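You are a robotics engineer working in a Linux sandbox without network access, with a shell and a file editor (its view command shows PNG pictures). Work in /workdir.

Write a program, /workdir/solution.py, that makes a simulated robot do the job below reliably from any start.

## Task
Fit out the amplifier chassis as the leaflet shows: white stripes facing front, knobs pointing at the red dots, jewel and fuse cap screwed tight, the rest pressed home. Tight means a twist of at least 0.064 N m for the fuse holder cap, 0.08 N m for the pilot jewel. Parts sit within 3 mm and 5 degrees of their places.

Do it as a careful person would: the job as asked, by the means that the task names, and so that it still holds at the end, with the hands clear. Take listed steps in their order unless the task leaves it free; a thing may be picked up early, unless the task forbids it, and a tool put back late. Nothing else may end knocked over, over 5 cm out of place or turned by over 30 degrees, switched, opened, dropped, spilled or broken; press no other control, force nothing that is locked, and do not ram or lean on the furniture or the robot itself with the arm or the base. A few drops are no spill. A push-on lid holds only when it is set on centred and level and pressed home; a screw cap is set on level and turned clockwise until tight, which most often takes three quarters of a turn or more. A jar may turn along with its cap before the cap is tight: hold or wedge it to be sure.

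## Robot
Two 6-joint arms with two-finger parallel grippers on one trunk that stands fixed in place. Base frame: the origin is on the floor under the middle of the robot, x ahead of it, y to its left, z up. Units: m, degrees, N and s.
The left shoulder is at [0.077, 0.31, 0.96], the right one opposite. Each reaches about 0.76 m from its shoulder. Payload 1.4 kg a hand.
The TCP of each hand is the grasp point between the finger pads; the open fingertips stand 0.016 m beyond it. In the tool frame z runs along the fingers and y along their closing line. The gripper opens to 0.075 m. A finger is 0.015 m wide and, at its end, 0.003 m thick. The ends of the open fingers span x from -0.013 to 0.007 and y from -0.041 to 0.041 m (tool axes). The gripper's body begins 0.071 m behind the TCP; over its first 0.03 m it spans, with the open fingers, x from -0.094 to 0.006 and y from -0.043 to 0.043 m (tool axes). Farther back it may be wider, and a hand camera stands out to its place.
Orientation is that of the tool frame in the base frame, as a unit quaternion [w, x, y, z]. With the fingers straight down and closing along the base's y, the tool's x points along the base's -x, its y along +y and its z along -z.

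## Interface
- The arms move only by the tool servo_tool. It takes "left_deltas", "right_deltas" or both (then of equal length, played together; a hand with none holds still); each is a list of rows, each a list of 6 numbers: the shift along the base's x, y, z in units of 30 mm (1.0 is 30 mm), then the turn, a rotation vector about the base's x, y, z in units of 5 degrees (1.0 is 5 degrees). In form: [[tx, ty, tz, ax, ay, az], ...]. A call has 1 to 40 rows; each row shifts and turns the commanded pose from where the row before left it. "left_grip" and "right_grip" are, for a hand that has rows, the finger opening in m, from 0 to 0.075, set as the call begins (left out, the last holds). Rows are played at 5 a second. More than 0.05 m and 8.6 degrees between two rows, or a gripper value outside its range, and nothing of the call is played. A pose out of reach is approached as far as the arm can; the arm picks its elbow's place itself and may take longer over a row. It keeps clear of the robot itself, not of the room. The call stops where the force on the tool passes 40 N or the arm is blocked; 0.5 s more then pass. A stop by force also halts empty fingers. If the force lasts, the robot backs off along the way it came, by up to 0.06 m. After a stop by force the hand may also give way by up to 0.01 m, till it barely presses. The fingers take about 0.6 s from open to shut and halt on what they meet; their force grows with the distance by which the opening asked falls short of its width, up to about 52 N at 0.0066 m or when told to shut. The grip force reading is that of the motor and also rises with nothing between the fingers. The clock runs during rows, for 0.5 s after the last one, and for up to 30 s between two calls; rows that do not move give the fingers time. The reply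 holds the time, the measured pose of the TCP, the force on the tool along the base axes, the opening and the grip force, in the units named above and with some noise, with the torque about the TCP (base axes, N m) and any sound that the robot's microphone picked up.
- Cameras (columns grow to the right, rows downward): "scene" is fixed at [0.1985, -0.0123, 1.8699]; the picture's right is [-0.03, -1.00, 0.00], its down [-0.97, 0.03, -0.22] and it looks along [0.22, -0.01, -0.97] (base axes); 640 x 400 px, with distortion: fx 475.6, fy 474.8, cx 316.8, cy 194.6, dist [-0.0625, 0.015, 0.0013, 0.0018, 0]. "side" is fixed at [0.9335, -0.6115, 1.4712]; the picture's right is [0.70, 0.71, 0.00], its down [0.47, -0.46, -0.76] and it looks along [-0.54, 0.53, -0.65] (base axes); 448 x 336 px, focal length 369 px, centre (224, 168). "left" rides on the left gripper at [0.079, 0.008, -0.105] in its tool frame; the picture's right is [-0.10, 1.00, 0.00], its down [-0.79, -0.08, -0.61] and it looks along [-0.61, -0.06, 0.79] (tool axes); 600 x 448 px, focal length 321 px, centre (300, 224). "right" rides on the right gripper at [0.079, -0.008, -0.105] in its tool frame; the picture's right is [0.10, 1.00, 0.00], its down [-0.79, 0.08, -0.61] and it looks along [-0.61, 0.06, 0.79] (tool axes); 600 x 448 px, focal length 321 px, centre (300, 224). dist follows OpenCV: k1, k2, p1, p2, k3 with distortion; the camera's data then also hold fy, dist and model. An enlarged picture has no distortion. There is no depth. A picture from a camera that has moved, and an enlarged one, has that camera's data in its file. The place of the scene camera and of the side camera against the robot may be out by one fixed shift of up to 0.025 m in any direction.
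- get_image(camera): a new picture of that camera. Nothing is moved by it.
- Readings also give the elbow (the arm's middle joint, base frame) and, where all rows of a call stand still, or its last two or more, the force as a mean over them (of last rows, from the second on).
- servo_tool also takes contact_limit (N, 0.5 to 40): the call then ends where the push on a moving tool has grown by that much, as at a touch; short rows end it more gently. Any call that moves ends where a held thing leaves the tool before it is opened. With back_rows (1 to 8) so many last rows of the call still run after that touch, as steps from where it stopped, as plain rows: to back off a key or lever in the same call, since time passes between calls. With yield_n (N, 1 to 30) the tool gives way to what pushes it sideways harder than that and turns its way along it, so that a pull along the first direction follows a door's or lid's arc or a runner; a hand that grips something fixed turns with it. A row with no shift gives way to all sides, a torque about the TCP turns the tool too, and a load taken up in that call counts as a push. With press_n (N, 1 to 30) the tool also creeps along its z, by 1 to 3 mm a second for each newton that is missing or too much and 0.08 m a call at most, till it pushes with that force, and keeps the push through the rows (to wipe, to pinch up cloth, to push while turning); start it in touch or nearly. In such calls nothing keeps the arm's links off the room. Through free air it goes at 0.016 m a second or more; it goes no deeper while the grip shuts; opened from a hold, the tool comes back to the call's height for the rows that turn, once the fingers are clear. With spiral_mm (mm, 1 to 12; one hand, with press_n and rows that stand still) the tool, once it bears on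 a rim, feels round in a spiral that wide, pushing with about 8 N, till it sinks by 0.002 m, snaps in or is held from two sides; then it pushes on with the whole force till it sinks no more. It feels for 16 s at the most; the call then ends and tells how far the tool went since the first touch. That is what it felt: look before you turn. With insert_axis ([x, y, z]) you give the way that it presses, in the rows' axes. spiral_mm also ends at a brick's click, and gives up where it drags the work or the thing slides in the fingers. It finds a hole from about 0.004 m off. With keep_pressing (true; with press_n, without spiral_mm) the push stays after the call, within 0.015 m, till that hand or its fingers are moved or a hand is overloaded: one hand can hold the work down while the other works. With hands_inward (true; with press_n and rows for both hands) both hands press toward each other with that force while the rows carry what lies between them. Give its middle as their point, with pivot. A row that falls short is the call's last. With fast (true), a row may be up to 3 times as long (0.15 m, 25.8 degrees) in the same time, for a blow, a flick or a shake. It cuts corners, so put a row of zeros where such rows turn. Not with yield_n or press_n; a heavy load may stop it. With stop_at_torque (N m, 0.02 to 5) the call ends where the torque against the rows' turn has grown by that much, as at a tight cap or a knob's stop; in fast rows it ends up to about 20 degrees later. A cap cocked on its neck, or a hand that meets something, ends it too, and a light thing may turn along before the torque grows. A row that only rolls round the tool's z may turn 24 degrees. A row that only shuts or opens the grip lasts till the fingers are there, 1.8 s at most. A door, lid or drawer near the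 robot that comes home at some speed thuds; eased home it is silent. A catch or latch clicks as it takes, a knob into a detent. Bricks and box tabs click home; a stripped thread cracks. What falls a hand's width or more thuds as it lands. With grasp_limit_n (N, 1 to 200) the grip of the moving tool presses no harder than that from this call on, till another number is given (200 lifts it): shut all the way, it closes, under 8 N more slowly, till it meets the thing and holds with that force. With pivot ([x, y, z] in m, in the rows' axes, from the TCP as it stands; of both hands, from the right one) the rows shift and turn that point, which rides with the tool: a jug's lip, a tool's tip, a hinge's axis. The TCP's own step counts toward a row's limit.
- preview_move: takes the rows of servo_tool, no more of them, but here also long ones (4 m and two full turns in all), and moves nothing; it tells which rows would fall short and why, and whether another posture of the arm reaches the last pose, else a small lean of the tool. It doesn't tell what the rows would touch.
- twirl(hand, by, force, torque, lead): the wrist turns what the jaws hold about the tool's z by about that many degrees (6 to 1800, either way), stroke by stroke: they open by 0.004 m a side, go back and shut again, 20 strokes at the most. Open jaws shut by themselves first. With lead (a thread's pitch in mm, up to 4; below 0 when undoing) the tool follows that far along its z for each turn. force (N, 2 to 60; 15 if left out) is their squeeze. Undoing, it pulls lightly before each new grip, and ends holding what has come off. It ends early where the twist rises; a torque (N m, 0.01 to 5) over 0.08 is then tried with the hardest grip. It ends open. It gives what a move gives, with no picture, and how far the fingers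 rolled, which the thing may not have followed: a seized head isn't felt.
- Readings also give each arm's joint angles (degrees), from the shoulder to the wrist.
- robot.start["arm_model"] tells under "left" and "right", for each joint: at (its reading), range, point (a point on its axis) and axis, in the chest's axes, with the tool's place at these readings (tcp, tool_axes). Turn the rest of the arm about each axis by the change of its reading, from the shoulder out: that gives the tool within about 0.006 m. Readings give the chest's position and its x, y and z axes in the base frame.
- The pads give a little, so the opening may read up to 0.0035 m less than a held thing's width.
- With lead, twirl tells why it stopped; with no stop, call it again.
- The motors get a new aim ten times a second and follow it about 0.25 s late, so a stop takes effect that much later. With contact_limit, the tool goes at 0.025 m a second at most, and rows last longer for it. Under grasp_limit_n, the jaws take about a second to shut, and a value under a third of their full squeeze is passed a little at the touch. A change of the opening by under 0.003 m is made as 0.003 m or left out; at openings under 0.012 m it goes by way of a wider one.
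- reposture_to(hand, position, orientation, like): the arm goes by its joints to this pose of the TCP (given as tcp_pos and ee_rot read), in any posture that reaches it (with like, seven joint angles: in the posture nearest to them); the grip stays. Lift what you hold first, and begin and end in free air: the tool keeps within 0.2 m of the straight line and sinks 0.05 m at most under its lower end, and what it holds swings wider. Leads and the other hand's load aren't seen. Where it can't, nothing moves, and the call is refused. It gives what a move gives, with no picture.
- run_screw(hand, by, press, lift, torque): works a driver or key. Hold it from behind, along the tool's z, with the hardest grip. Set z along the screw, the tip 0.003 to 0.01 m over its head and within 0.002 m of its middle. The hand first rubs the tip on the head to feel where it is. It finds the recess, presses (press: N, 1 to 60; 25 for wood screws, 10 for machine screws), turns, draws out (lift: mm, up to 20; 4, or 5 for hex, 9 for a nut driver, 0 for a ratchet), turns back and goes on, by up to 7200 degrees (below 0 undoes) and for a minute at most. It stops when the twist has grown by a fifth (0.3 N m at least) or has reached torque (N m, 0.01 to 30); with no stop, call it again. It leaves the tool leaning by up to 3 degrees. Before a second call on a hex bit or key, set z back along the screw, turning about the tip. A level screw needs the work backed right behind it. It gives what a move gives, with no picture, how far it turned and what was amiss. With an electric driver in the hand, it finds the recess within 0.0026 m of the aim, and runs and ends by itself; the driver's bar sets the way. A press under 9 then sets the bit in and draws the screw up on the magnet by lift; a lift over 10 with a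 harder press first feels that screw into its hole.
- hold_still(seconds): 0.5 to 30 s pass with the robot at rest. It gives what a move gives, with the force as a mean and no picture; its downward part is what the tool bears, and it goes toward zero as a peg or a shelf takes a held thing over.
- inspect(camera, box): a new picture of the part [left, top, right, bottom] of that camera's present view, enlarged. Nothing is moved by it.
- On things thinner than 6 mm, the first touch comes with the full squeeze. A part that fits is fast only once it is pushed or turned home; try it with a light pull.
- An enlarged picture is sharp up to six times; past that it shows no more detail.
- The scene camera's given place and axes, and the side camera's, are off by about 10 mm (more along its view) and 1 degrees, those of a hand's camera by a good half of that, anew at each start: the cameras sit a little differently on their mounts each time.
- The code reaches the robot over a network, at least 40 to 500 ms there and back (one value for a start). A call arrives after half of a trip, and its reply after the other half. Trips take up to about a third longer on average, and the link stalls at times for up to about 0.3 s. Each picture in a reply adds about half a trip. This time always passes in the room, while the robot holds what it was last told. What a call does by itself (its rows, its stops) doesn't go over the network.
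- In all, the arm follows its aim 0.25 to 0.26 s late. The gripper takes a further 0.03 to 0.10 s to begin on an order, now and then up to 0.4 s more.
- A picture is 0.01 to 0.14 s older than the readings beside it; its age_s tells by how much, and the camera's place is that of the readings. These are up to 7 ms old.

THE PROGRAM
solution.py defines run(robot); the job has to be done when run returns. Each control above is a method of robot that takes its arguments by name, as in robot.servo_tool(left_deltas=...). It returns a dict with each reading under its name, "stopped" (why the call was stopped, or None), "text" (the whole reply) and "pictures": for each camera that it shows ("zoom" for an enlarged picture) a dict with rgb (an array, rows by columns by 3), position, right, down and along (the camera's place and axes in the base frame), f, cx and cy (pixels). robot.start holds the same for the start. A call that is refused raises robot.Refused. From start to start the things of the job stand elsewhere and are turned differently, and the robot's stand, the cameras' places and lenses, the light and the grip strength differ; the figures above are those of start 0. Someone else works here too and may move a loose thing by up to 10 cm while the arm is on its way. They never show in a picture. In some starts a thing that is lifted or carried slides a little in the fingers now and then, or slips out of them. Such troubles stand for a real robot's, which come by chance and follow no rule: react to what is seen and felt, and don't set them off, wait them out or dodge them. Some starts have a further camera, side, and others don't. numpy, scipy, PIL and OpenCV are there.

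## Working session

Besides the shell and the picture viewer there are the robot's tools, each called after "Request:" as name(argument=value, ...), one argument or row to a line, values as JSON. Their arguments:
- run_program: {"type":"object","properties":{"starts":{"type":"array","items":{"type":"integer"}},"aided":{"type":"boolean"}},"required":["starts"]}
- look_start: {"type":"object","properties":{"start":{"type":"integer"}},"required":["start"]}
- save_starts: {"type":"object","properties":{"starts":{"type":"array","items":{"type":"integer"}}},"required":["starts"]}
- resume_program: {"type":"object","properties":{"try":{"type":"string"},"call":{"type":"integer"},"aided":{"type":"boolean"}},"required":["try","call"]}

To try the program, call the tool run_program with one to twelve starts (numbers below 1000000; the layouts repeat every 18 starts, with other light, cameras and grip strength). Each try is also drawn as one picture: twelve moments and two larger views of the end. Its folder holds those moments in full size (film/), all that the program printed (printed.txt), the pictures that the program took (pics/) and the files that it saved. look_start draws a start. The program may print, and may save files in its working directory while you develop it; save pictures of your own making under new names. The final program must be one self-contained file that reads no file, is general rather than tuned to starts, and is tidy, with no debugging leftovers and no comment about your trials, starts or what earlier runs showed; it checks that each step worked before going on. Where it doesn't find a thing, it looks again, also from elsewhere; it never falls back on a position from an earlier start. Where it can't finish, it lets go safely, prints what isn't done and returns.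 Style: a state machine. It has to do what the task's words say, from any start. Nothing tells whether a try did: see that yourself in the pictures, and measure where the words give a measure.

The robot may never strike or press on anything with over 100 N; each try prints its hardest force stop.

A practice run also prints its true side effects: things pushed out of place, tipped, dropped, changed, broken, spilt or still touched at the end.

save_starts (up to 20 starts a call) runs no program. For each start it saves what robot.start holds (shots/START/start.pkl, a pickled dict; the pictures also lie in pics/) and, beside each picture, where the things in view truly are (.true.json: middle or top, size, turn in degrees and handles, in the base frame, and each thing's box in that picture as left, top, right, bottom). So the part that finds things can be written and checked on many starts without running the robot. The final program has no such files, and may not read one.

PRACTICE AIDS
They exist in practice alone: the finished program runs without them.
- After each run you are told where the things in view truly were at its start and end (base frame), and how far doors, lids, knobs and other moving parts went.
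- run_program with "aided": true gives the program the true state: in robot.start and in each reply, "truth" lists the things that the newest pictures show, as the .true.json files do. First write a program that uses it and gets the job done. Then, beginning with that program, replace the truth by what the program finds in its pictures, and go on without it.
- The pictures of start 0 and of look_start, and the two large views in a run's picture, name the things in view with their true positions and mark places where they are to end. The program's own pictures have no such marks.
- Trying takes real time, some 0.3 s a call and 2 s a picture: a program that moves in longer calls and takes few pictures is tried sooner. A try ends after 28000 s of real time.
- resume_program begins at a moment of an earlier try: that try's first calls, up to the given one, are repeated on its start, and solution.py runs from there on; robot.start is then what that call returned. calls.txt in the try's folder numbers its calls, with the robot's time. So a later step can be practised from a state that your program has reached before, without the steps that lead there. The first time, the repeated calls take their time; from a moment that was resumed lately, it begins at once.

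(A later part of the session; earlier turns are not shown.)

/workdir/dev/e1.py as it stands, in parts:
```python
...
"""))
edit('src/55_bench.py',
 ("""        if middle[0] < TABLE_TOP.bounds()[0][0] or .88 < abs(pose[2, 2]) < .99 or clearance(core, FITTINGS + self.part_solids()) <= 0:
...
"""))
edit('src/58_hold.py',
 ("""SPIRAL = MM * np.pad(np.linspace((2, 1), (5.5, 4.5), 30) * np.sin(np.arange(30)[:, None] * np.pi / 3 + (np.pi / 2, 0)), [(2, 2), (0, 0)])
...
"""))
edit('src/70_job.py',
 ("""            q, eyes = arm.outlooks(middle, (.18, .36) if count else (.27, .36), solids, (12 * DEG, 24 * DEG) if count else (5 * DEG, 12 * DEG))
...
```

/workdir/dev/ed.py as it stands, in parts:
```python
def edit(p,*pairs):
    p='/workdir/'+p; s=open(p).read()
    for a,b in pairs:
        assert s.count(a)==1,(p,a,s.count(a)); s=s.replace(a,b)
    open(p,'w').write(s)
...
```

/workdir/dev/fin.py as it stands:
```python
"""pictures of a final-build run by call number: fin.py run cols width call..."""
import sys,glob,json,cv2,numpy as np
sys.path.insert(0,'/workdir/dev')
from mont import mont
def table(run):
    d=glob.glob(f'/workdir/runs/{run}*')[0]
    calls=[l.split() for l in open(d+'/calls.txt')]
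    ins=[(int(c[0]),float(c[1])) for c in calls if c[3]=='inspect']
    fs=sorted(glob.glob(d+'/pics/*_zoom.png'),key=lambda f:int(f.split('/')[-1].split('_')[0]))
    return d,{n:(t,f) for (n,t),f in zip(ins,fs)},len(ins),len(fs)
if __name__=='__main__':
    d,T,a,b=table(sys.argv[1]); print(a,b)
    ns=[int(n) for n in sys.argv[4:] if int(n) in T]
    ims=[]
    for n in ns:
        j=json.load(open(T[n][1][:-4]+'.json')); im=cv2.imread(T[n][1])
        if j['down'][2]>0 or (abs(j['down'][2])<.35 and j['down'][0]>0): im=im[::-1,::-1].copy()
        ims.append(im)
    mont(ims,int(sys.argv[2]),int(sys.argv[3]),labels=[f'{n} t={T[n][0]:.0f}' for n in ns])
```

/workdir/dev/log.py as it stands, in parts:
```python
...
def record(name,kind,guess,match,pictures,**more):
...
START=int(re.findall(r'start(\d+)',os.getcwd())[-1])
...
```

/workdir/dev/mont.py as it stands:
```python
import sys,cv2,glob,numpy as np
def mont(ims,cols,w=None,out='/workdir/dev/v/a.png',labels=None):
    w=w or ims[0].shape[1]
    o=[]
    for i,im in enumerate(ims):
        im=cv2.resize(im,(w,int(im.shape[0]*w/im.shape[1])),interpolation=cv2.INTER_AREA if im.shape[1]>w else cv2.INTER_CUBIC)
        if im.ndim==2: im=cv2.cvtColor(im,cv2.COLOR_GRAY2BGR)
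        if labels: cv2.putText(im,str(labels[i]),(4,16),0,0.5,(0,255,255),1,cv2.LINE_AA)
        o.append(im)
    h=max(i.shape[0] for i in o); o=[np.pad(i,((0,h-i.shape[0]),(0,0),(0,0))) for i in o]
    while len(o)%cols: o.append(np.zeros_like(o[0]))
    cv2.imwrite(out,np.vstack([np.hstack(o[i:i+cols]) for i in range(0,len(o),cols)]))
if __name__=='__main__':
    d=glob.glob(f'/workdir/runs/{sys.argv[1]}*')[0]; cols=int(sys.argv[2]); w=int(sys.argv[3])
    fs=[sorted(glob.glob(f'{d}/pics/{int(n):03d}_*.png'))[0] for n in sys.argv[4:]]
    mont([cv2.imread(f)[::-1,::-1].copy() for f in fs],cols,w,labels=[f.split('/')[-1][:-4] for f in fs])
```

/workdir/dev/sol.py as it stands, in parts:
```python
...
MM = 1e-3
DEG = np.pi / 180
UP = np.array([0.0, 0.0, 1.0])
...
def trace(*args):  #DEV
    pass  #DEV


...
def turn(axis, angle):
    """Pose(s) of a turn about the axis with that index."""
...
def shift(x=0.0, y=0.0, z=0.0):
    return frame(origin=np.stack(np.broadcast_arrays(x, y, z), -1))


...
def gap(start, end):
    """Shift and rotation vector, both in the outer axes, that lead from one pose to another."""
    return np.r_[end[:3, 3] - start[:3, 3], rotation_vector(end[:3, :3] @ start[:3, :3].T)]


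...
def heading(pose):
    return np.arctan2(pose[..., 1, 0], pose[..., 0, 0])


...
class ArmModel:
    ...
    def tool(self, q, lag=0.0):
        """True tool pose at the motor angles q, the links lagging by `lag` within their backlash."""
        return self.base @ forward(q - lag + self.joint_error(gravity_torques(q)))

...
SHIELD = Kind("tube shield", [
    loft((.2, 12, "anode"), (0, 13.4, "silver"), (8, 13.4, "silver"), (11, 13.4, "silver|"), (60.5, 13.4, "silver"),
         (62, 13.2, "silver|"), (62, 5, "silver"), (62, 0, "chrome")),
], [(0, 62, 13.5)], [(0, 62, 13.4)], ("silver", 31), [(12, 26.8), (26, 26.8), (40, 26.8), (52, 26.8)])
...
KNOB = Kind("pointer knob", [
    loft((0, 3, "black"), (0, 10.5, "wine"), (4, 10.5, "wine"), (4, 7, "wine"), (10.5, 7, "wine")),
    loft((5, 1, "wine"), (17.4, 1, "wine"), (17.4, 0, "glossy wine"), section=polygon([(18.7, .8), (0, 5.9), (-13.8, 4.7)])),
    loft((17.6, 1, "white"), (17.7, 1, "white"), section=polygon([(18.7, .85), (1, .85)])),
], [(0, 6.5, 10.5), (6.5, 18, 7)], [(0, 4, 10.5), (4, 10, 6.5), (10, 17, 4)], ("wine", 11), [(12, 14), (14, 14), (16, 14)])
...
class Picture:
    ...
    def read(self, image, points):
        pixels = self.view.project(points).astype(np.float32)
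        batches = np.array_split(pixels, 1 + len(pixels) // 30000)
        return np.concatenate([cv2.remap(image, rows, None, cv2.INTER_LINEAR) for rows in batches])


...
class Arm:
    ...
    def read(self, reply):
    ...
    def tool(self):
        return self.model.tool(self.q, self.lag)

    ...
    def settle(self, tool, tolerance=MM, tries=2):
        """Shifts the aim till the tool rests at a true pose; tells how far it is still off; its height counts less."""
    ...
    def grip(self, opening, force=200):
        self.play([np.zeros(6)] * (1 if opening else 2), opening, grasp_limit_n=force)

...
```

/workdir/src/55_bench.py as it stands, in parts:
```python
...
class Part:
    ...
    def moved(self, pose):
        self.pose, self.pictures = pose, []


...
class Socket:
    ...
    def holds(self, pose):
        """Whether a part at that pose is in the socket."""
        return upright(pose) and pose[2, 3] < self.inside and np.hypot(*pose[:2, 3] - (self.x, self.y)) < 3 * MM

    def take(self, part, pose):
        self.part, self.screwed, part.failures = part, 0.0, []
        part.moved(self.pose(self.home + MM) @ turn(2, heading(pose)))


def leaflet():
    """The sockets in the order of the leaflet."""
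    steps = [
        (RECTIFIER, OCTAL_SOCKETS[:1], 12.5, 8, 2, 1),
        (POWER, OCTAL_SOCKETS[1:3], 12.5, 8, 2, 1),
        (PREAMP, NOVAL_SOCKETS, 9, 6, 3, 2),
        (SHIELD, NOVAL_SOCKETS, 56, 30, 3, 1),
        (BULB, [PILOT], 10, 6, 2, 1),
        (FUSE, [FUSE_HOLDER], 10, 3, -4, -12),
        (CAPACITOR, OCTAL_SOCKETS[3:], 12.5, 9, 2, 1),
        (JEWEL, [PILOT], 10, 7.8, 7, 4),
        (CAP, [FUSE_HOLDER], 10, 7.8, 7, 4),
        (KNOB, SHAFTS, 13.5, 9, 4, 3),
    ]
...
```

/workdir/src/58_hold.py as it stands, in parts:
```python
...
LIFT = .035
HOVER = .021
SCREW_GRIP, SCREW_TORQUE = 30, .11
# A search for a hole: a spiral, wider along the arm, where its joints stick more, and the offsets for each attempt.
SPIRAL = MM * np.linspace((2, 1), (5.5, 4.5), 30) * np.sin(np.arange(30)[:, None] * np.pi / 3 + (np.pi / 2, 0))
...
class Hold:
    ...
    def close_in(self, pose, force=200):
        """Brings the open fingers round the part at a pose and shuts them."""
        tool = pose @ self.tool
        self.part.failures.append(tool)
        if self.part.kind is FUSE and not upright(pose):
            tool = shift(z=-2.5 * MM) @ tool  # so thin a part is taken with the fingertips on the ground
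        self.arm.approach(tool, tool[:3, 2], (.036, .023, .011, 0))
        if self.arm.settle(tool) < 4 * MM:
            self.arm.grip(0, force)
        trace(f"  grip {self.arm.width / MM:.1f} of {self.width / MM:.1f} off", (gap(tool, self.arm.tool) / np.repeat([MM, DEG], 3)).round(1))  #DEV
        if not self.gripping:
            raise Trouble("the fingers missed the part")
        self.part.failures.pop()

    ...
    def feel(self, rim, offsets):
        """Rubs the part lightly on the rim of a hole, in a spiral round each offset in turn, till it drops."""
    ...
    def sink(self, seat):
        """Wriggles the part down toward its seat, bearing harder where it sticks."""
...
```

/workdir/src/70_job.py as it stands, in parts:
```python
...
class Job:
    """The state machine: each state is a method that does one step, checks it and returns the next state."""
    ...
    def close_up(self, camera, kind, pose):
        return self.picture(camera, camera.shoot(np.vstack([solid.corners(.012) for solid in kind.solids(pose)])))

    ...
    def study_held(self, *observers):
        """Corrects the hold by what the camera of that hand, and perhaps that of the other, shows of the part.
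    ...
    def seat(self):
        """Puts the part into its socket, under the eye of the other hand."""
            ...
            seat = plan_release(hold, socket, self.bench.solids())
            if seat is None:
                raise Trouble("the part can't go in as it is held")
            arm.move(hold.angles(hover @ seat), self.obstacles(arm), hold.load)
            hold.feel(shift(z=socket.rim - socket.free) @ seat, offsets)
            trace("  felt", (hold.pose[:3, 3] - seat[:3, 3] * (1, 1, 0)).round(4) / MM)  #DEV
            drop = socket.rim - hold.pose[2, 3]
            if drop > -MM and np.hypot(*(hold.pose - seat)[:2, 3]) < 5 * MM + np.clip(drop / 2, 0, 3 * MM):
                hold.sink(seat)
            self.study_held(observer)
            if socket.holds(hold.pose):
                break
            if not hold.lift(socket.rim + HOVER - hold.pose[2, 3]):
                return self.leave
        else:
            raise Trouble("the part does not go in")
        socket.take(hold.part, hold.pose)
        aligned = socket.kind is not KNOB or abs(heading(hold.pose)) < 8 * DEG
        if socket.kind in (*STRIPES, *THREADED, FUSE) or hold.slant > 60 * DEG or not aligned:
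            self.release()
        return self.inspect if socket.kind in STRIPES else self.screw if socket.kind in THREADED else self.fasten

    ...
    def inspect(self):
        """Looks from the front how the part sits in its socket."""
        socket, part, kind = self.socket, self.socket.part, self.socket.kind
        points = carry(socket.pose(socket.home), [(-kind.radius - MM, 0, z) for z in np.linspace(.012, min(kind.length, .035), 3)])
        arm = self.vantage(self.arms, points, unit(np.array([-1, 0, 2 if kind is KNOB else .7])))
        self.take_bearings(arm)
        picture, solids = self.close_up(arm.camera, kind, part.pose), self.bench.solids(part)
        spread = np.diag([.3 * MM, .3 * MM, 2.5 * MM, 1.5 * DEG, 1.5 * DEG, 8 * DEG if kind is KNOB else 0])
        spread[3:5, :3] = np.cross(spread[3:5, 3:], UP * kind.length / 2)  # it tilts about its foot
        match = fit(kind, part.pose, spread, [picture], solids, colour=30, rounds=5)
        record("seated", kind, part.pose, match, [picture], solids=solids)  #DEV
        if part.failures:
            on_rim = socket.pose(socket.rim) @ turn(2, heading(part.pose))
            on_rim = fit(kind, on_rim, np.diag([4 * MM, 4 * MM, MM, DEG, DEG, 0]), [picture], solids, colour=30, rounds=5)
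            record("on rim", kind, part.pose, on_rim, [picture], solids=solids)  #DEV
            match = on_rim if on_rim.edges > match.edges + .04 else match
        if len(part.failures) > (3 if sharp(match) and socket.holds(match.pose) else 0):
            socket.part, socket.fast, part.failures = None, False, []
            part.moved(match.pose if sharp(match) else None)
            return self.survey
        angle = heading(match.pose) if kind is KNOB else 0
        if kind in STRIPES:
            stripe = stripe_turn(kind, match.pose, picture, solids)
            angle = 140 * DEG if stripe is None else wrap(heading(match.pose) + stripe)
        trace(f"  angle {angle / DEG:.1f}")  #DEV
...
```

```bash
cd /workdir; cat > dev/sk2.py <<'E'
import re,glob,sys
for f in sorted(glob.glob('runs/*/trace.txt')):
    if int(f[5:8])<35: continue
    blocks=re.split(r'\n(?===)',open(f).read())
    for i,b in enumerate(blocks):
        if not b.startswith('== seat tube shield') or i+1>=len(blocks) or not blocks[i+1].startswith('== fasten'): continue
        h=re.findall(r'held .*? \[\s*(\S+)\s+(\S+)\s+(\S+)\s*\] ax \[\s*(\S+)\s+(\S+).*? (e\S+).*?moved (\[.*?\]).*?ERR (\[.*?\]) tilt (\S+)',b)[-1]
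        if float(h[2])<36: continue
        y=float(h[1]); y0=min((20,-43,-106),key=lambda v:abs(v-y))
        e=re.findall(r'eased (\[.*?\])',b)[-1]
        nb=blocks[i+1]
        pz=re.findall(r'pressed z (\S+)',nb)
        print(f[5:-10],'eased',e,'foot %.1f %.1f %.1f'%(float(h[0])+2-31*float(h[3]),y-y0-31*float(h[4]),float(h[2])-31),'ax',h[3],h[4],h[5],'ERR',h[7],h[8],'regrip' if 'stroke' in nb else '',pz,'SNAP' if 'snap' in nb else '',blocks[i+2].split()[1])
E
python3 dev/sk2.py | cut -c1-220
```

```text
035_start113 eased [ 1.2  0.3 12.2] foot 1.8 0.3 11.6 ax 0. 0.02 e0.19 ERR [-0.2  0.9 -0.4] 1/2  ['6.8', '3.3', '1.2'] SNAP tick_off
035_start115 eased [-0.1  0.9  8.9] foot -1.3 1.7 9.8 ax 0.02 -0.02 e0.17 ERR [-0.7  0.1  0.8] 2/0  ['9.7', '10.0', '4.6', '2.4'] SNAP tick_off
035_start116 eased [-0.8  0.9  8.5] foot -0.1 0.7 8.1 ax -0.01 0. e0.21 ERR [ 0.6  0.7 -0.9] 0/1  ['2.3', '1.1'] SNAP tick_off
035_start121 eased [-0.8  1.5  8.8] foot -0.2 0.1 8.8 ax -0.02 0.02 e0.21 ERR [ 0.2  0.7 -0.2] 1/0  ['8.4', '7.2', '2.0', '0.5'] SNAP tick_off
035_start121 eased [ 3.2 -1.9  8.8] foot 1.5 -2.1 7.7 ax -0.01 0.01 e0.32 ERR [ 1.2 -0.8 -1.3] 1/1  ['3.1', '1.0'] SNAP tick_off
035_start123 eased [0.1 1.1 9.2] foot 0.1 0.8 9.2 ax 0. 0. e0.22 ERR [ 0.1 -0.2  0.2] 0/1  ['8.3', '8.8', '7.8', '7.9']  inspect
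038_start124 eased [-0.4  2.4  9.1] foot 0.9 1.5 8.9 ax 0. 0.02 e0.15 ERR [-0.1  1.1 -0.1] 1/1  ['9.1', '4.1', '0.7'] SNAP tick_off
038_start125 eased [0.  1.9 8.6] foot 0.6 2.8 7.5 ax 0.04 0.02 e0.18 ERR [ 2.8  2.4 -1.5] 3/0  ['8.1', '7.4', '8.0', '7.4', '-5.0'] SNAP tick_off
038_start126 eased [0.5 1.3 6.5] foot -0.8 0.5 6.5 ax 0.02 -0.02 e0.20 ERR [-0.2  0.9  0.5] 2/1  ['3.6', '0.9'] SNAP tick_off
038_start128 eased [4.5 0.5 8.2] foot 2.5 -1.1 7.9 ax 0. 0. e0.21 ERR [ 0.5 -0.1 -1.1] 0/1  ['8.6', '8.4', '1.6'] SNAP tick_off
038_start130 eased [-0.2  1.1  8.3] foot 0.1 0.9 8.7 ax -0. 0.01 e0.19 ERR [-0.9  0.2 -0.3] 1/1  ['8.3', '8.1', '1.1'] SNAP tick_off
038_start131 eased [-0.4 -1.2  7.7] foot 0.3 -1.8 8.0 ax -0.02 0. e0.20 ERR [ 0.7  0.2 -1. ] 1/0  ['8.5', '8.0', '7.6', '8.4', '7.0']  inspect
038_start134 eased [-1.3 -0.5  9.5] foot -0.7 -0.8 8.9 ax 0. 0. e0.17 ERR [ 0.3  0.2 -0.1] 0/1  ['8.7', '8.0', '8.3', '8.8']  inspect
039_start136 eased [-0.2  2.6  8.6] foot 0.7 2.5 8.9 ax -0.03 0.01 e0.16 ERR [-0.2  0.8 -0.1] 2/1  ['8.9', '8.6', '7.4', '7.5', '8.7']  inspect
039_start141 eased [-1.3  2.1  9.8] foot -0.9 1.6 8.4 ax 0.01 0.02 e0.31 ERR [-0.6  0.2 -0.6] 1/1 regrip ['-3.4', '-4.0'] SNAP tick_off
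039_start143 eased [-0.2  2.4  9. ] foot -2.5 0.1 10.0 ax 0. 0.03 e0.39 ERR [-0.5  1.   1. ] 1/1  ['9.5', '10.4', '9.7', '9.9', '9.9']  inspect
039_start144 eased [1.2 1.4 9.1] foot 1.7 1.3 9.1 ax -0.02 0.01 e0.19 ERR [ 1.1 -0.4  0.1] 1/1  ['8.0', '9.1', '8.4', '8.3']  inspect
039_start146 eased [ 0.5 -0.8  8.4] foot 0.6 -1.6 8.4 ax -0.01 -0. e0.26 ERR [ 0.3  0.4 -0.6] 1/1  ['8.3', '8.3', '7.9', '7.1', '8.4']  inspect
042_start160 eased [-2.7 -0.4  8.8] foot -0.9 1.2 8.3 ax 0.02 0.02 e0.17 ERR [ 1.7  1.8 -0.7] 2/2  ['8.0', '7.7', '5.6', '-1.0'] SNAP tick_off
042_start164 eased [1.8 0.5 8.4] foot 0.3 0.1 9.0 ax -0. -0.01 e0.28 ERR [ 0.3 -0.2  0. ] 1/3 regrip ['1.3', '1.3', '-5.9'] SNAP tick_off
042_start166 eased [1.4 1.8 8.9] foot 0.5 0.6 8.9 ax 0.01 0.02 e0.14 ERR [-0.2  0.2 -0.1] 1/0  ['7.8', '8.5', '8.0', '8.3', '8.2']  inspect
042_start167 eased [0.3 2.1 8. ] foot 0.5 2.8 8.9 ax -0.01 0.01 e0.13 ERR [ 0.2  2.1 -0.1] 1/1  ['4.3', '2.0', '1.8', '0.8'] SNAP tick_off
042_start167 eased [ 1.   2.8 10.2] foot -0.1 1.5 10.4 ax -0.03 0.01 e0.35 ERR [-1.   0.8  1.4] 2/2  ['10.9', '4.0', '1.8'] SNAP tick_off
042_start168 eased [-0.7 -1.4  8. ] foot 0.0 -1.5 8.4 ax -0.02 0.02 e0.16 ERR [ 0.4  0.1 -0.6] 2/0  ['7.7', '8.3', '7.2', '7.3', '1.2'] SNAP tick_off
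052_start173 eased [ 0.6 -0.2  8.6] foot -0.9 -0.2 8.6 ax -0. 0.01 e0.27 ERR [ 1.1  0.1 -0.4] 1/1 regrip []  survey
052_start177 eased [-1.5 -1.3  9.2] foot 0.6 -1.6 8.9 ax -0.02 0.01 e0.19 ERR [ 1.  -0.3 -0.1] 1/0  ['9.1', '8.7', '5.7', '0.8'] SNAP tick_off
052_start177 eased [-1.  -1.2 10.3] foot -1.4 -1.0 9.5 ax 0.01 -0.01 e0.19 ERR [-0.1 -0.3 -0.5] 1/1  ['8.6', '7.0', '2.1', '1.1'] SNAP tick_off
052_start179 eased [ 1.2 -1.5  8.6] foot 1.6 -0.6 11.9 ax 0. 0.01 e0.35 ERR [ 0.6 -0.3  1.9] 1/2  ['10.8', '14.6', '2.8'] SNAP tick_off
052_start179 eased [-2.5  0.6  7. ] foot -1.2 0.3 8.6 ax 0. 0. e0.27 ERR [ 0.8  0.3 -0.4] 0/1  ['8.3', '6.1', '3.0', '-0.6'] SNAP tick_off
052_start181 eased [ 1.4 -1.2  6.9] foot 0.5 -0.5 6.2 ax 0.04 -0.01 e0.23 ERR [0.7 0.2 0.2] 2/3  ['0.8'] SNAP tick_off
```

```bash
cd /workdir; for f in runs/0{35,38,39,42,52}_start*/trace.txt; do awk -v f=${f:5:12} '/^==/{st=$0} /^!! Trouble the fingers missed/{print f, substr(st,1,30), "|", p2, "|", p1} {p2=p1; p1=$0}' $f; done | tr -s ' ' | cut -c1-200; echo; grep -h -B1 "on rim" runs/0{35,38,39,42,52}_start*/trace.txt | grep -v '^--' | sed 's/moved.*ERR/ERR/; s/yaw.*//; s/ ax \[[^]]*\]//' | tr -s ' ' | paste - - | cut -c1-200 | head -60
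```

```text
035_start119 == fasten rectifier tube #169 | approach 0 off [ 1.8 0.5 0.5 -0. 0. -0. ] | grip 48.9 of 36.8 off [-1.7 2.6 -6.5 0.4 0.8 0.1]
038_start128 == pick pointer knob #1281 t=1 | approach 0 off [ 0.3 0.2 1.5 0.3 0.2 -0.1] | grip 13.3 of 33.0 off [ 2.1 -0.3 2. 0.3 0. -0.1]
038_start128 == pick pointer knob #1314 t=2 | approach 0 off [-0.6 1.3 0.4 -0. -0.1 -0. ] | grip 18.0 of 14.0 off [ 1.3 0.2 1.2 0. -0.4 -0.1]
038_start129 == pick tube shield #924 t=151 | approach 0 off [ 0.7 -0.2 0.8 -0.1 -0.2 -0.1] | grip 21.3 of 26.8 off [ 0.1 -2.1 1.4 -0.8 0.1 0.2]
038_start132 == fasten power tube #252 t=37 | approach 0 off [ 1.3 -0.7 2.4 0.1 0.1 -0. ] | grip 34.5 of 28.4 off [-2.1 0.6 -8.1 0.3 0.6 -0. ]
039_start137 == fasten power tube #285 t=42 | approach 0 off [ 1.8 1. 0. 0.1 -0.1 -0.1] | grip 40.1 of 28.4 off [-2.7 0.1 -8.3 -0.2 1.1 -0.1]
039_start141 == fasten pilot bulb #715 t=11 | approach 0 off [ 0.7 1.8 -1.2 0.1 0.1 0.2] | grip 0.0 of 12.0 off [-0.8 -1.1 -2.9 -0.2 0.2 0. ]
039_start141 == fasten pilot bulb #738 t=11 | approach 0 off [ 0.3 0.5 0.8 -0. -0.1 -0.4] | grip 0.0 of 12.0 off [ 0.2 0.4 -0.3 -0. 0.1 -0.5]
039_start141 == fasten pilot bulb #758 t=12 | approach 0 off [-0.7 -0.7 0. -0.1 0.1 0. ] | grip 0.0 of 12.0 off [-0.7 -0.7 0. -0.1 0.1 0. ]
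042_start168 == fasten rectifier tube #152 | approach 0 off [-1.6 0.3 -1.6 0.1 0.3 -0.2] | grip 48.8 of 36.8 off [-1.9 0.4 -7.7 0.2 0.7 -0.1]
052_start173 == fasten preamp tube #435 t=7 | approach 0 off [ 0.5 0.8 0.5 -0. -0.5 0.1] | grip 32.7 of 20.6 off [-2.7 -0.4 -7.1 -0.3 0.5 0.2]
052_start183 == fasten rectifier tube #160 | approach 0 off [ 1. 1.3 0.3 -0.1 0.1 -0.2] | grip 49.1 of 36.8 off [-3.5 1. -6.9 0.1 0.7 -0.1]

 seated rectifier tube [59.5 49.8 57.6] e0.24 c0.73 s0.99 ERR [-0.5 -0.2 0.6] tilt 0/0 	 on rim rectifier tube [61. 49.8 67.9] e0.09 c0.58 s1.00 ERR [ 1. -0.2 10.9] tilt 1/0 
 seated rectifier tube [59.7 49.5 57.8] e0.20 c0.77 s0.99 ERR [-0.3 -0.5 0.8] tilt 0/0 	 on rim rectifier tube [50.7 48.9 63.9] e0.14 c0.73 s1.00 ERR [-9.3 -1.1 6.9] tilt 3/0 
 seated rectifier tube [59.7 49.6 57.7] e0.24 c0.72 s0.99 ERR [-0.3 0.6 0.7] tilt 0/0 	 on rim rectifier tube [48.1 50.3 65. ] e0.09 c0.63 s1.00 ERR [-11.9 1.3 8. ] tilt 1/0 
 seated rectifier tube [59.9 50.1 56.6] e0.23 c0.74 s0.99 ERR [-0.1 0.1 0.6] tilt 0/0 	 on rim rectifier tube [59.6 50.2 67.8] e0.09 c0.62 s1.00 ERR [-0.4 0.2 11.8] tilt 0/0 
 seated rectifier tube [63.2 49. 58.7] e0.09 c0.42 s0.99 ERR [-4.8 -0. -8.3] tilt 3/0 	 on rim rectifier tube [67.3 49. 68. ] e0.28 c0.72 s1.00 ERR [-0.7 0. 1. ] tilt 0/0 
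 seated rectifier tube [59.6 50. 57.5] e0.25 c0.69 s0.99 ERR [-0.4 0. 0.5] tilt 0/0 	 on rim rectifier tube [60. 50. 69.] e0.09 c0.57 s0.99 ERR [-0. 0. 12.] tilt 0/0 
 seated rectifier tube [59.5 50. 56.3] e0.28 c0.70 s0.99 ERR [-0.5 0. 0.3] tilt 0/0 	 on rim rectifier tube [59.6 49.8 67.9] e0.11 c0.60 s1.00 ERR [-0.4 -0.2 11.9] tilt 0/0 
 seated pilot bulb [-61.9 75.1 14.9] e0.34 c-0.27 s0.83 ERR [ 0.1 0.1 -0.1] tilt 0/0 	 on rim pilot bulb [-62.3 75.2 22.8] e0.08 c-0.24 s1.00 ERR [-0.3 0.2 7.8] tilt 0/0 
 seated rectifier tube [59.3 49.5 58. ] e0.23 c0.75 s0.99 ERR [-0.7 -0.5 1. ] tilt 0/0 	 on rim rectifier tube [60.8 49.3 68.5] e0.09 c0.60 s1.00 ERR [ 0.8 -0.7 11.5] tilt 1/0 
 seated rectifier tube [60.1 49.7 57.2] e0.23 c0.81 s0.99 ERR [ 0.1 -0.3 0.2] tilt 0/0 	 on rim rectifier tube [49.9 49. 64.3] e0.11 c0.77 s1.00 ERR [-10.1 -1. 7.3] tilt 1/0 
 seated rectifier tube [59.8 49.6 57.7] e0.22 c0.77 s0.99 ERR [-0.2 -0.4 0.7] tilt 0/0 	 on rim rectifier tube [49.7 48.9 64.6] e0.09 c0.78 s1.00 ERR [-10.3 -1.1 7.6] tilt 1/0 
 seated rectifier tube [60. 49.9 57.5] e0.23 c0.75 s0.99 ERR [ 0. -0.1 0.5] tilt 0/0 	 on rim rectifier tube [49.7 49.2 64.2] e0.10 c0.77 s0.99 ERR [-10.3 -0.8 7.2] tilt 0/0 
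 seated rectifier tube [59.5 49.7 57.7] e0.23 c0.69 s0.99 ERR [-0.5 -0.3 0.7] tilt 0/0 	 on rim rectifier tube [49.1 49.1 64.5] e0.12 c0.67 s1.00 ERR [-10.9 -0.9 7.5] tilt 0/0 
 seated rectifier tube [59.8 50.8 56.4] e0.20 c0.78 s0.99 ERR [-0.2 0.8 0.4] tilt 0/0 	 on rim rectifier tube [59.2 50.8 67.6] e0.09 c0.65 s1.00 ERR [-0.8 0.8 11.6] tilt 1/0 
 seated tube shield [-3. 20.4 39.8] e0.20 c0.17 s1.00 ERR [ 1. 0.4 -0.2] tilt 2/0 	 on rim tube shield [-1.1 21.2 87.3] e0.12 c0.00 s0.56 ERR [ 2.9 1.2 47.3] tilt 0/0 
 seated tube shield [-3.3 20.1 33.5] e0.23 c0.18 s1.00 ERR [-1.3 0.1 0.5] tilt 2/0 	 on rim tube shield [-6.4 20.7 86.6] e0.12 c0.00 s0.63 ERR [-4.4 0.7 53.6] tilt 1/0 
 seated tube shield [-2.9 19.6 38.6] e0.17 c0.17 s1.00 ERR [ 1.1 -0.4 -1.4] tilt 1/0 	 on rim tube shield [ 0.3 18.9 87.4] e0.09 c0.00 s0.51 ERR [ 4.3 -1.1 47.4] tilt 0/0 
 seated power tube [ 59. -12.2 47.7] e0.38 c0.85 s0.97 ERR [-1. -0.2 0.7] tilt 1/0 	 on rim power tube [ 45.8 -10.9 56.3] e0.13 c0.81 s0.97 ERR [-14.2 1.1 9.3] tilt 1/0 
 seated power tube [ 59. -11.9 48.1] e0.27 c0.87 s0.92 ERR [-1. 0.1 1.1] tilt 1/0 	 on rim power tube [ 60. -12. 56.7] e0.11 c0.85 s0.95 ERR [-0. -0. 9.7] tilt 1/0 
 seated power tube [ 58.9 -12.6 47. ] e0.27 c0.91 s0.91 ERR [-1.1 -0.6 1. ] tilt 1/0 	 on rim power tube [ 58.9 -12.9 56.5] e0.10 c0.84 s0.94 ERR [-1.1 -0.9 10.5] tilt 0/0 
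 seated tube shield [-2.5 21.5 39.6] e0.18 c0.17 s1.00 ERR [ 1.5 0.5 -0.4] tilt 2/0 	 on rim tube shield [ 0.8 22.2 87.7] e0.08 c0.00 s0.53 ERR [ 4.8 1.2 47.7] tilt 0/0 
 seated tube shield [-3.2 20. 34. ] e0.22 c0.18 s1.00 ERR [-1.2 0. 1. ] tilt 2/0 	 on rim tube shield [-6.3 19.6 87.1] e0.13 c0.00 s0.59 ERR [-4.3 -0.4 54.1] tilt 1/0 
 seated power tube [ 58.8 -74.4 47.7] e0.41 c0.86 s0.99 ERR [-1.2 -0.4 0.7] tilt 1/0 	 on rim power tube [ 63.8 -73.8 59. ] e0.11 c0.71 s1.00 ERR [ 3.8 0.2 12. ] tilt 2/0 
 seated power tube [ 59. -73.6 48.5] e0.23 c0.87 s0.99 ERR [-1. 0.4 1.5] tilt 1/0 	 on rim power tube [ 52.2 -73.2 53.8] e0.16 c0.86 s1.00 ERR [-7.8 0.8 6.8] tilt 3/0 
 seated power tube [ 59.3 -73.9 48.2] e0.24 c0.90 s0.99 ERR [-0.7 0.1 1.2] tilt 1/0 	 on rim power tube [ 53.4 -73.5 52.9] e0.18 c0.86 s1.00 ERR [-6.6 0.5 5.9] tilt 3/0 
 seated power tube [ 59.1 -73.7 48.1] e0.24 c0.91 s0.99 ERR [-0.9 0.3 1.1] tilt 1/0 	 on rim power tube [ 52.7 -73.3 53.1] e0.17 c0.84 s1.00 ERR [-7.3 0.7 6.1] tilt 3/0 
 seated power tube [ 58.9 -73.7 48.7] e0.23 c0.87 s0.99 ERR [-1.1 0.3 1.7] tilt 1/0 	 on rim power tube [ 53.1 -73.4 53.3] e0.18 c0.86 s1.00 ERR [-6.9 0.6 6.3] tilt 3/0 
 seated power tube [ 59.2 -74.1 47.7] e0.24 c0.79 s0.99 ERR [-0.8 -0.1 0.7] tilt 1/0 	 on rim power tube [ 65.4 -75.3 57. ] e0.09 c0.70 s1.00 ERR [ 5.4 -1.3 10. ] tilt 1/0 
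 seated power tube [ 59. -73.6 46.8] e0.28 c0.81 s0.99 ERR [-1. 0.4 0.8] tilt 1/0 	 on rim power tube [ 62.3 -73.7 58.9] e0.08 c0.70 s1.00 ERR [ 2.3 0.3 12.9] tilt 1/0 
 seated pilot bulb [-62. 74.9 15.4] e0.16 c-0.70 s0.83 ERR [-5. -3.1 -7.6] tilt 0/0 	 on rim pilot bulb [-56.4 77.3 23.3] e0.36 c-0.31 s1.00 ERR [ 0.6 -0.7 0.3] tilt 0/0 
 seated pilot bulb [-62. 74.9 15.4] e0.14 c-0.52 s0.83 ERR [ 72. -39.1 67.4] tilt 0/90 	 on rim pilot bulb [-62.4 74.8 22.9] e0.10 c-0.40 s1.00 ERR [ 71.6 -39.2 74.9] tilt 0/90 
 seated pilot bulb [-62. 74.8 15.1] e0.12 c-0.25 s0.83 ERR [ 72. -39.2 67.1] tilt 0/90 	 on rim pilot bulb [-62.5 74.5 22.9] e0.10 c-0.18 s1.00 ERR [ 71.5 -39.5 74.9] tilt 0/90 
 seated pilot bulb [-62. 75. 15.1] e0.13 c-0.31 s0.83 ERR [ 72. -39. 67.1] tilt 0/90 	 on rim pilot bulb [-62.5 74.9 22.9] e0.10 c-0.25 s1.00 ERR [ 71.5 -39.1 74.9] tilt 0/90 
 seated pilot bulb [-62. 74.9 15.4] e0.14 c-0.36 s0.83 ERR [ 72. -39.1 67.4] tilt 0/90 	 on rim pilot bulb [-62.2 74.8 22.9] e0.11 c-0.32 s1.00 ERR [ 71.8 -39.2 74.9] tilt 0/90 
 seated tube shield [ -3.3 -106.5 33.3] e0.41 c0.15 s1.00 ERR [-1.3 0.5 0.3] tilt 2/0 	 on rim tube shield [ -7.6 -105.9 86.7] e0.23 c0.00 s0.82 ERR [-5.6 1.1 53.7] tilt 0/0 
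 seated tube shield [-2.3 20.1 38.8] e0.22 c0.14 s1.00 ERR [ 1.7 0.1 -1.2] tilt 0/0 	 on rim tube shield [-0.8 20. 86.7] e0.16 c0.00 s0.52 ERR [ 3.2 0. 46.7] tilt 0/0 
 seated pilot jewel [-61.7 75.2 22.5] e0.33 c-0.05 s1.00 ERR [ 0.3 0.2 -0.5] tilt 1/0 	 on rim pilot jewel [-65.1 75.1 25.5] e0.25 c-0.06 s1.00 ERR [-3.1 0.1 2.5] tilt 0/0 
 seated pilot jewel [-62.2 74.8 19.2] e0.39 c0.17 s1.00 ERR [-0.2 -0.2 -0.8] tilt 1/0 	 on rim pilot jewel [-68. 74.1 23.5] e0.27 c0.14 s1.00 ERR [-6. -0.9 3.5] tilt 1/0 
 seated tube shield [-3.1 19.5 39.4] e0.22 c0.15 s1.00 ERR [ 0.9 0.5 -0.6] tilt 2/0 	 on rim tube shield [-3.2 19.2 88.1] e0.15 c0.00 s0.55 ERR [ 0.8 0.2 48.1] tilt 0/0 
 seated tube shield [ -3.2 -105.7 34. ] e0.26 c0.17 s1.00 ERR [-1.2 0.3 1. ] tilt 2/0 	 on rim tube shield [ -5.9 -106. 86.9] e0.13 c0.00 s0.65 ERR [-3.9 0. 53.9] tilt 0/0 
 seated tube shield [-2.7 20.8 39.4] e0.19 c0.17 s1.00 ERR [ 0.3 -0.2 -0.6] tilt 1/0 	 on rim tube shield [-1. 21.1 86.9] e0.14 c0.00 s0.57 ERR [ 2. 0.1 46.9] tilt 1/0 
 seated rectifier tube [59.4 49.4 57.5] e0.23 c0.74 s0.99 ERR [-0.6 -0.6 0.5] tilt 0/0 	 on rim rectifier tube [62. 49.7 67.3] e0.08 c0.62 s1.00 ERR [ 2. -0.3 10.3] tilt 2/0 
 seated rectifier tube [59.6 50.5 57.6] e0.24 c0.77 s0.99 ERR [-0.4 0.5 0.6] tilt 0/0 	 on rim rectifier tube [53.1 50.4 62.7] e0.11 c0.76 s0.99 ERR [-6.9 0.4 5.7] tilt 0/0 
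 seated rectifier tube [59.8 50.5 57.6] e0.22 c0.79 s0.99 ERR [-0.2 0.5 0.6] tilt 0/0 	 on rim rectifier tube [48. 50.3 65.3] e0.13 c0.77 s1.00 ERR [-12. 0.3 8.3] tilt 0/0 
 seated rectifier tube [59.6 49.8 56.4] e0.28 c0.74 s0.99 ERR [-0.4 -0.2 0.4] tilt 0/0 	 on rim rectifier tube [59.6 49.9 66.9] e0.10 c0.66 s1.00 ERR [-0.4 -0.1 10.9] tilt 2/0 
 seated preamp tube [-2.2 19.9 31.8] e0.43 c0.52 s1.00 ERR [-0.2 -0.1 -0.2] tilt 1/0 	 on rim preamp tube [-6.9 19.8 34.9] e0.39 c0.50 s1.00 ERR [-4.9 -0.2 2.9] tilt 2/0 
 seated rectifier tube [59.4 49.4 57.1] e0.26 c0.76 s0.99 ERR [-0.6 -0.6 0.1] tilt 0/0 	 on rim rectifier tube [59.7 49.4 68.4] e0.10 c0.63 s1.00 ERR [-0.3 -0.6 11.4] tilt 1/0 
 seated rectifier tube [59.8 50. 56.2] e0.26 c0.74 s0.99 ERR [-0.2 0. 0.2] tilt 0/0 	 on rim rectifier tube [48.2 49.7 63.5] e0.10 c0.69 s1.00 ERR [-11.8 -0.3 7.5] tilt 1/0 
 seated fuse holder cap [-68.2 150. 13.6] e0.09 c-0.14 s0.99 ERR [-16.2 24. 3.6] tilt 1/90 	 on rim fuse holder cap [-78.2 150. 18.9] e0.14 c-0.02 s1.00 ERR [-26.2 24. 8.9] tilt 0/90 
```

```bash
cd /workdir; cat dev/pops.py; cat dev/build.py; sed -n 1,200p dev/log.py | cut -c1-220; sed -n 88,112p src/30_room.py
```

```text
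_press, _let_go, FAKED, PENDING = Hold.press, Hold.let_go, set(), []
def press(self, *a):
    if START in (172, 173) and not a and self.part.kind.name not in FAKED:
        FAKED.add(self.part.kind.name); PENDING.append(1); trace('  FAKE press'); return True
    return _press(self, *a)
def let_go(self, solids):
    place = self.arm.tool[:2, 3]
    _let_go(self, solids)
    if PENDING: PENDING.pop(); self.arm.pops.append(place)
Hold.press, Hold.let_go = press, let_go
"""build.py [main.py] : concatenates src/ (+ dev logging unless 'final') into solution.py and dev/sol.py"""
import sys,glob,base64,zlib,textwrap,re,numpy as np
def source():
    s=''.join(open(f).read() for f in sorted(glob.glob('/workdir/src/*.py')))
    ink=np.load('/workdir/dev/ink_b.npy')>.45
    b=base64.b64encode(zlib.compress(np.packbits(ink).tobytes(),9)).decode()
    s=s.replace('@@LETTERING@@','\n'.join(textwrap.wrap(b,116)))
    for m in set(re.findall(r'@@(\w+)@@',s)): s=s.replace(f'@@{m}@@',open(f'/workdir/dev/{m}.txt').read().strip())
    return s
if __name__=='__main__':
    s=source(); open('/workdir/dev/sol.py','w').write(s)
    if sys.argv[1:]==['final']:
        s=''.join(l for l in s.splitlines(True) if '#DEV' not in l)
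        s=re.sub(r'\n{4,}','\n\n\n',s); open('/workdir/solution.py','w').write(s.rstrip()+'\n')
    elif sys.argv[1:]:
        for f in sys.argv[1:]: s+='\n'+open('/workdir/dev/'+f).read()
        open('/workdir/solution.py','w').write(s)
    print(len(s.splitlines()),'lines')
import pickle, time, os, re
np.set_printoptions(precision=4,suppress=True,linewidth=170)
_T=open('trace.txt','w'); _R=open('records.pkl','wb'); ROBOT=None
def trace(*a):
    print(*a,file=_T,flush=True)
class Logged:
    def __init__(s,r): s._r=r; s.start=r.start; s.Refused=r.Refused; s.n=0; s.t=0; s.truth=r.start.get('truth'); s.known={}; s.job=None
    def __getattr__(s,name):
        def f(**k):
            r=getattr(s._r,name)(**k); s.n+=1; s.t=r.get('t',s.t)
            if name=='inspect':
                s.truth=r.get('truth'); s.known[id(r['pictures']['zoom']['rgb'])]=s.n
            if 'out of reach' in r['text']: trace('   ??? #',s.n,[l for l in r['text'].splitlines() if 'out of reach' in l])
            if 'heard' in r['text']: trace('   >>> #',s.n,[l for l in r['text'].splitlines() if 'heard' in l])
            return r
        return f
def truths():
    yc=round(-ROBOT.job.arms[0].model.base[1,3]/.05+6)*.05
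    return [dict(t,p=np.array(t['centre'])-(.585,yc,.798)) for t in ROBOT.truth or []]
def record(name,kind,guess,match,pictures,**more):
    near=None; text=f'  {name} {kind.name}'
    if match:
        m=kind.middle(match.pose); text+=f' {(m/MM).round(1)} ax {match.pose[:3,2].round(2)} e{match.edges:.2f} c{match.colours:.2f} s{match.share:.2f}'
        if guess is not None: text+=f' moved {((m-kind.middle(guess))/MM).round(1)} {length(gap(guess,match.pose)[3:])/DEG:.0f}d'
        ts=[t for t in truths() if t['name']==kind.name]
        if ts:
            near=min(ts,key=lambda t:length(t['p']-m)); text+=f' ERR {((m-near["p"])/MM).round(1)} tilt {np.degrees(np.arccos(match.pose[2,2])):.0f}/{near["tilt"]} yaw {near["yaw"]}'
    else: text+=' none'
    trace(text)
    pics=[]
    for p in pictures:
        if not hasattr(p,'tag'):
            p.tag=ROBOT.known.get(id(p.view.rgb)) if p.view.rgb.shape[1]<=640 else None
            if p.tag is None: p.tag=f'map{ROBOT.n}.jpg'; cv2.imwrite(p.tag,p.view.rgb[...,::-1],[1,92])
        pics.append(dict(tag=p.tag,focal=p.view.focal,centre=p.view.centre,pose=p.view.pose,white=p.white,balls=p.balls))
    if 'solids' in more: more['solids']=[(s.pose,s.half,s.radius) for s in more['solids']]
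    pickle.dump(dict(name=name,kind=kind.name,n=ROBOT.n,guess=guess,match=match and vars(match),pics=pics,truth=near,truths=truths(),**more),_R); _R.flush()
START=int(re.findall(r'start(\d+)',os.getcwd())[-1])
def run(robot):
    global ROBOT
    ROBOT=Logged(robot); job=ROBOT.job=Job(ROBOT)
    only=ONLY.get(START)
    if only is not None: job.bench.sockets=[job.bench.sockets[i] for i in only]
    try: job.run()
    except Exception:
        import traceback; trace(traceback.format_exc()); print(traceback.format_exc()[-400:])
    trace('END',ROBOT.n,ROBOT.t,'cpu',round(time.process_time()))
ONLY={}
    return np.concatenate([carry_balls(base @ link, np.array([(0, 0, z, radius) for z in heights]))
                           for link, heights, radius in rows], -2)


# The chassis: where its sockets are, how high they stand and how wide they are.
OCTAL_SOCKETS = [(60, 50), (60, -12), (60, -74), (-12, 125)]
NOVAL_SOCKETS = [(-2, 20), (-2, -43), (-2, -106)]
SHAFTS = [(-62, -12), (-62, -74), (-62, -136)]
PILOT, FUSE_HOLDER = (-62, 75), (-68, 150)
TABLE_TOP = Solid.box((-275, -700, -200), (250, 700, -58))
PLATE = Solid.box((-100, -180, -58), (100, 180, 0))
LEAFLET = Solid.box((0, -215, 0), (100, 215, 400), shift(.128, 0, TABLE) @ turn(1, 15 * DEG))
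FITTINGS = [Solid.box((27, 93, 0), (97, 173, 62)), Solid.box((33, -174, 0), (91, -117, 50))] + [
    Solid.cylinder(shift(x * MM, y * MM), radius * MM, 0, height * MM) for places, radius, height in [
        (OCTAL_SOCKETS, 17, 12.5), (NOVAL_SOCKETS, 11.2, 9), (SHAFTS, 4, 14), ([PILOT], 8, 10), ([FUSE_HOLDER], 7, 10),
    ] for x, y in places]
CHASSIS = [TABLE_TOP, PLATE, LEAFLET] + FITTINGS
# The beam that carries the arms, in the robot's frame, with the room that the robot keeps from it.
BEAM = Solid.box((-100, -430, 760), (180, 430, 875))
```

```bash
cd /workdir; cp -r src dev/src_054; cd dev; python3 - <<'E'
from ed import edit
edit('src/58_hold.py',
('''        if self.arm.settle(tool) < 4 * MM:
            self.arm.grip(0, force)
''','''        miss = self.arm.settle(tool)
        if self.arm.tool[2, 3] < tool[2, 3] - 5 * MM:  # a joint that stuck has slipped too far
            trace("  overshot", (gap(tool, self.arm.tool)[:3] / MM).round(1))  #DEV
            miss = self.arm.settle(tool, 3 * MM)
        if miss < 4 * MM:
            self.arm.grip(0, force)
'''),
('''HOVER = .021
''','''HOVER = .021
COLLAR = 9 * MM  # the top of a preamp tube's socket, on which a shield may catch
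'''))
edit('src/70_job.py',
('''                hold.sink(seat)
            self.study_held(observer)
''','''                hold.sink(seat)
            if socket.kind is SHIELD and abs(hold.pose[2, 3] - COLLAR) < 3.5 * MM:
                hold.feel(shift(z=COLLAR - socket.free) @ seat, offsets)
                trace("  collar", (hold.pose[:3, 3] - seat[:3, 3] * (1, 1, 0)).round(4) / MM)  #DEV
                hold.sink(seat)
            self.study_held(observer)
'''),
('''        """Looks from the front how the part sits in its socket."""
        socket, part, kind = self.socket, self.socket.part, self.socket.kind
''','''        """Looks from the front how the part sits in its socket; after a failure, from above as well."""
        socket, part, kind = self.socket, self.socket.part, self.socket.kind
        if part.failures and not all(arm.parked for arm in self.arms):
            return self.survey
        from_above = [self.close_up(self.scene, kind, part.pose)] if part.failures else []
'''),
('''        spread = np.diag([.3 * MM, .3 * MM, 2.5 * MM, 1.5 * DEG, 1.5 * DEG, 8 * DEG if kind is KNOB else 0])
        spread[3:5, :3] = np.cross(spread[3:5, 3:], UP * kind.length / 2)  # it tilts about its foot
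        match = fit(kind, part.pose, spread, [picture], solids, colour=30, rounds=5)
        record("seated", kind, part.pose, match, [picture], solids=solids)  #DEV
        if part.failures:
            on_rim = socket.pose(socket.rim) @ turn(2, heading(part.pose))
            on_rim = fit(kind, on_rim, np.diag([4 * MM, 4 * MM, MM, DEG, DEG, 0]), [picture], solids, colour=30, rounds=5)
            record("on rim", kind, part.pose, on_rim, [picture], solids=solids)  #DEV
            match = on_rim if on_rim.edges > match.edges + .04 else match
''','''        match = socket.fit([picture, *from_above], solids)
        record("seated", kind, part.pose, match, [picture, *from_above], solids=solids)  #DEV
'''))
edit('src/55_bench.py',
('''        part.moved(self.pose(self.home + MM) @ turn(2, heading(pose)))
''','''        part.moved(self.pose(self.home + MM) @ turn(2, heading(pose)))

    def fit(self, pictures, solids):
        """The match of its part; after a failure, that may also have stuck half way or stand on the rim."""
        kind, pose = self.kind, self.part.pose
        spread = np.diag([.3 * MM, .3 * MM, 2.5 * MM, 1.5 * DEG, 1.5 * DEG, 8 * DEG if kind is KNOB else 0])
        spread[3:5, :3] = np.cross(spread[3:5, 3:], UP * kind.length / 2)  # it tilts about its foot
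        guesses = [(pose[2, 3], spread)]
        if self.part.failures:
            guesses += [(height, spread) for height in np.arange(self.home + 7 * MM, self.rim - 2 * MM, 7 * MM)]
            guesses += [(self.rim, np.diag([4 * MM, 4 * MM, .3 * MM, DEG, DEG, 0]))]
        matches = [fit(kind, shift(z=height - pose[2, 3]) @ pose, spread, pictures, solids, colour=30, rounds=5)
                   for height, spread in guesses]
        trace("   options", [(round(match.pose[2, 3] / MM, 1), round(match.edges, 2)) for match in matches])  #DEV
        return max(matches, key=lambda match: match.edges + .04 * self.holds(match.pose))
'''))
E
cat > doubts.py <<'E'
_tick, DOUBTED = Job.tick_off, set()
def tick_off(self):
    s = self.socket
    if START % 2 == 0 and s not in DOUBTED:
        DOUBTED.add(s); s.part.failures.append(shift(z=1)); trace('  FAKE failure'); return self.inspect
    return _tick(self)
Job.tick_off = tick_off
E
grep -n "def failure_costs" -A10 ../src/60_plan.py; cd ..; python3 dev/build.py log.py doubts.py; cd dev; export OMP_NUM_THREADS=1 OPENBLAS_NUM_THREADS=1; python3 mock.py 0 21 2>&1 | tail -5 | cut -c1-200
```

```text
67:    def failure_costs(self, poses, failures):
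68-        """What it costs that a grasp is much like the tool poses that have failed."""
69-        offs = [invert(failed) @ poses[:, None] @ self.tools for failed in failures]
70-        return sum(3 * np.exp(-(length(off[..., :3, 3]) / .015) ** 2 - 6 * (2 - np.abs(off[..., 1, 1]) - off[..., 2, 2]))
71-                   for off in offs)
72-
73-    def push_costs(self, socket, scale):
74-        """What it costs that the fingers don't point along the part, as they should to push it, or come near the rim."""
75-        slants = np.arccos(np.clip(-self.tools[:, 2, 2], -1, 1))
76-        fitting = min(FITTINGS, key=lambda solid: length((solid.pose - socket.pose(0))[:2, 3]))
77-        fingers = carry_balls(socket.pose(socket.free - MM) @ self.tools, finger_balls(self.widths))
2686 lines
0 done 17 t=1856 calls 992 cpu 52 calibrate:76 survey:129 choose:5 pick:263 put_down:47 seat:732 inspect:54 fasten:313 tick_off:0 screw:227
21 done 17 t=1889 calls 1003 cpu 62 calibrate:72 survey:155 choose:9 pick:293 put_down:72 seat:729 inspect:54 fasten:249 tick_off:0 drag:20 screw:225
```

```bash
cd /workdir; tail -8 solution.py | cut -c1-120
```

```text
_tick, DOUBTED = Job.tick_off, set()
def tick_off(self):
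    s = self.socket
    if START % 2 == 0 and s not in DOUBTED:
        DOUBTED.add(s); s.part.failures.append(shift(z=1)); trace('  FAKE failure'); return self.inspect
    return _tick(self)
Job.tick_off = tick_off
```

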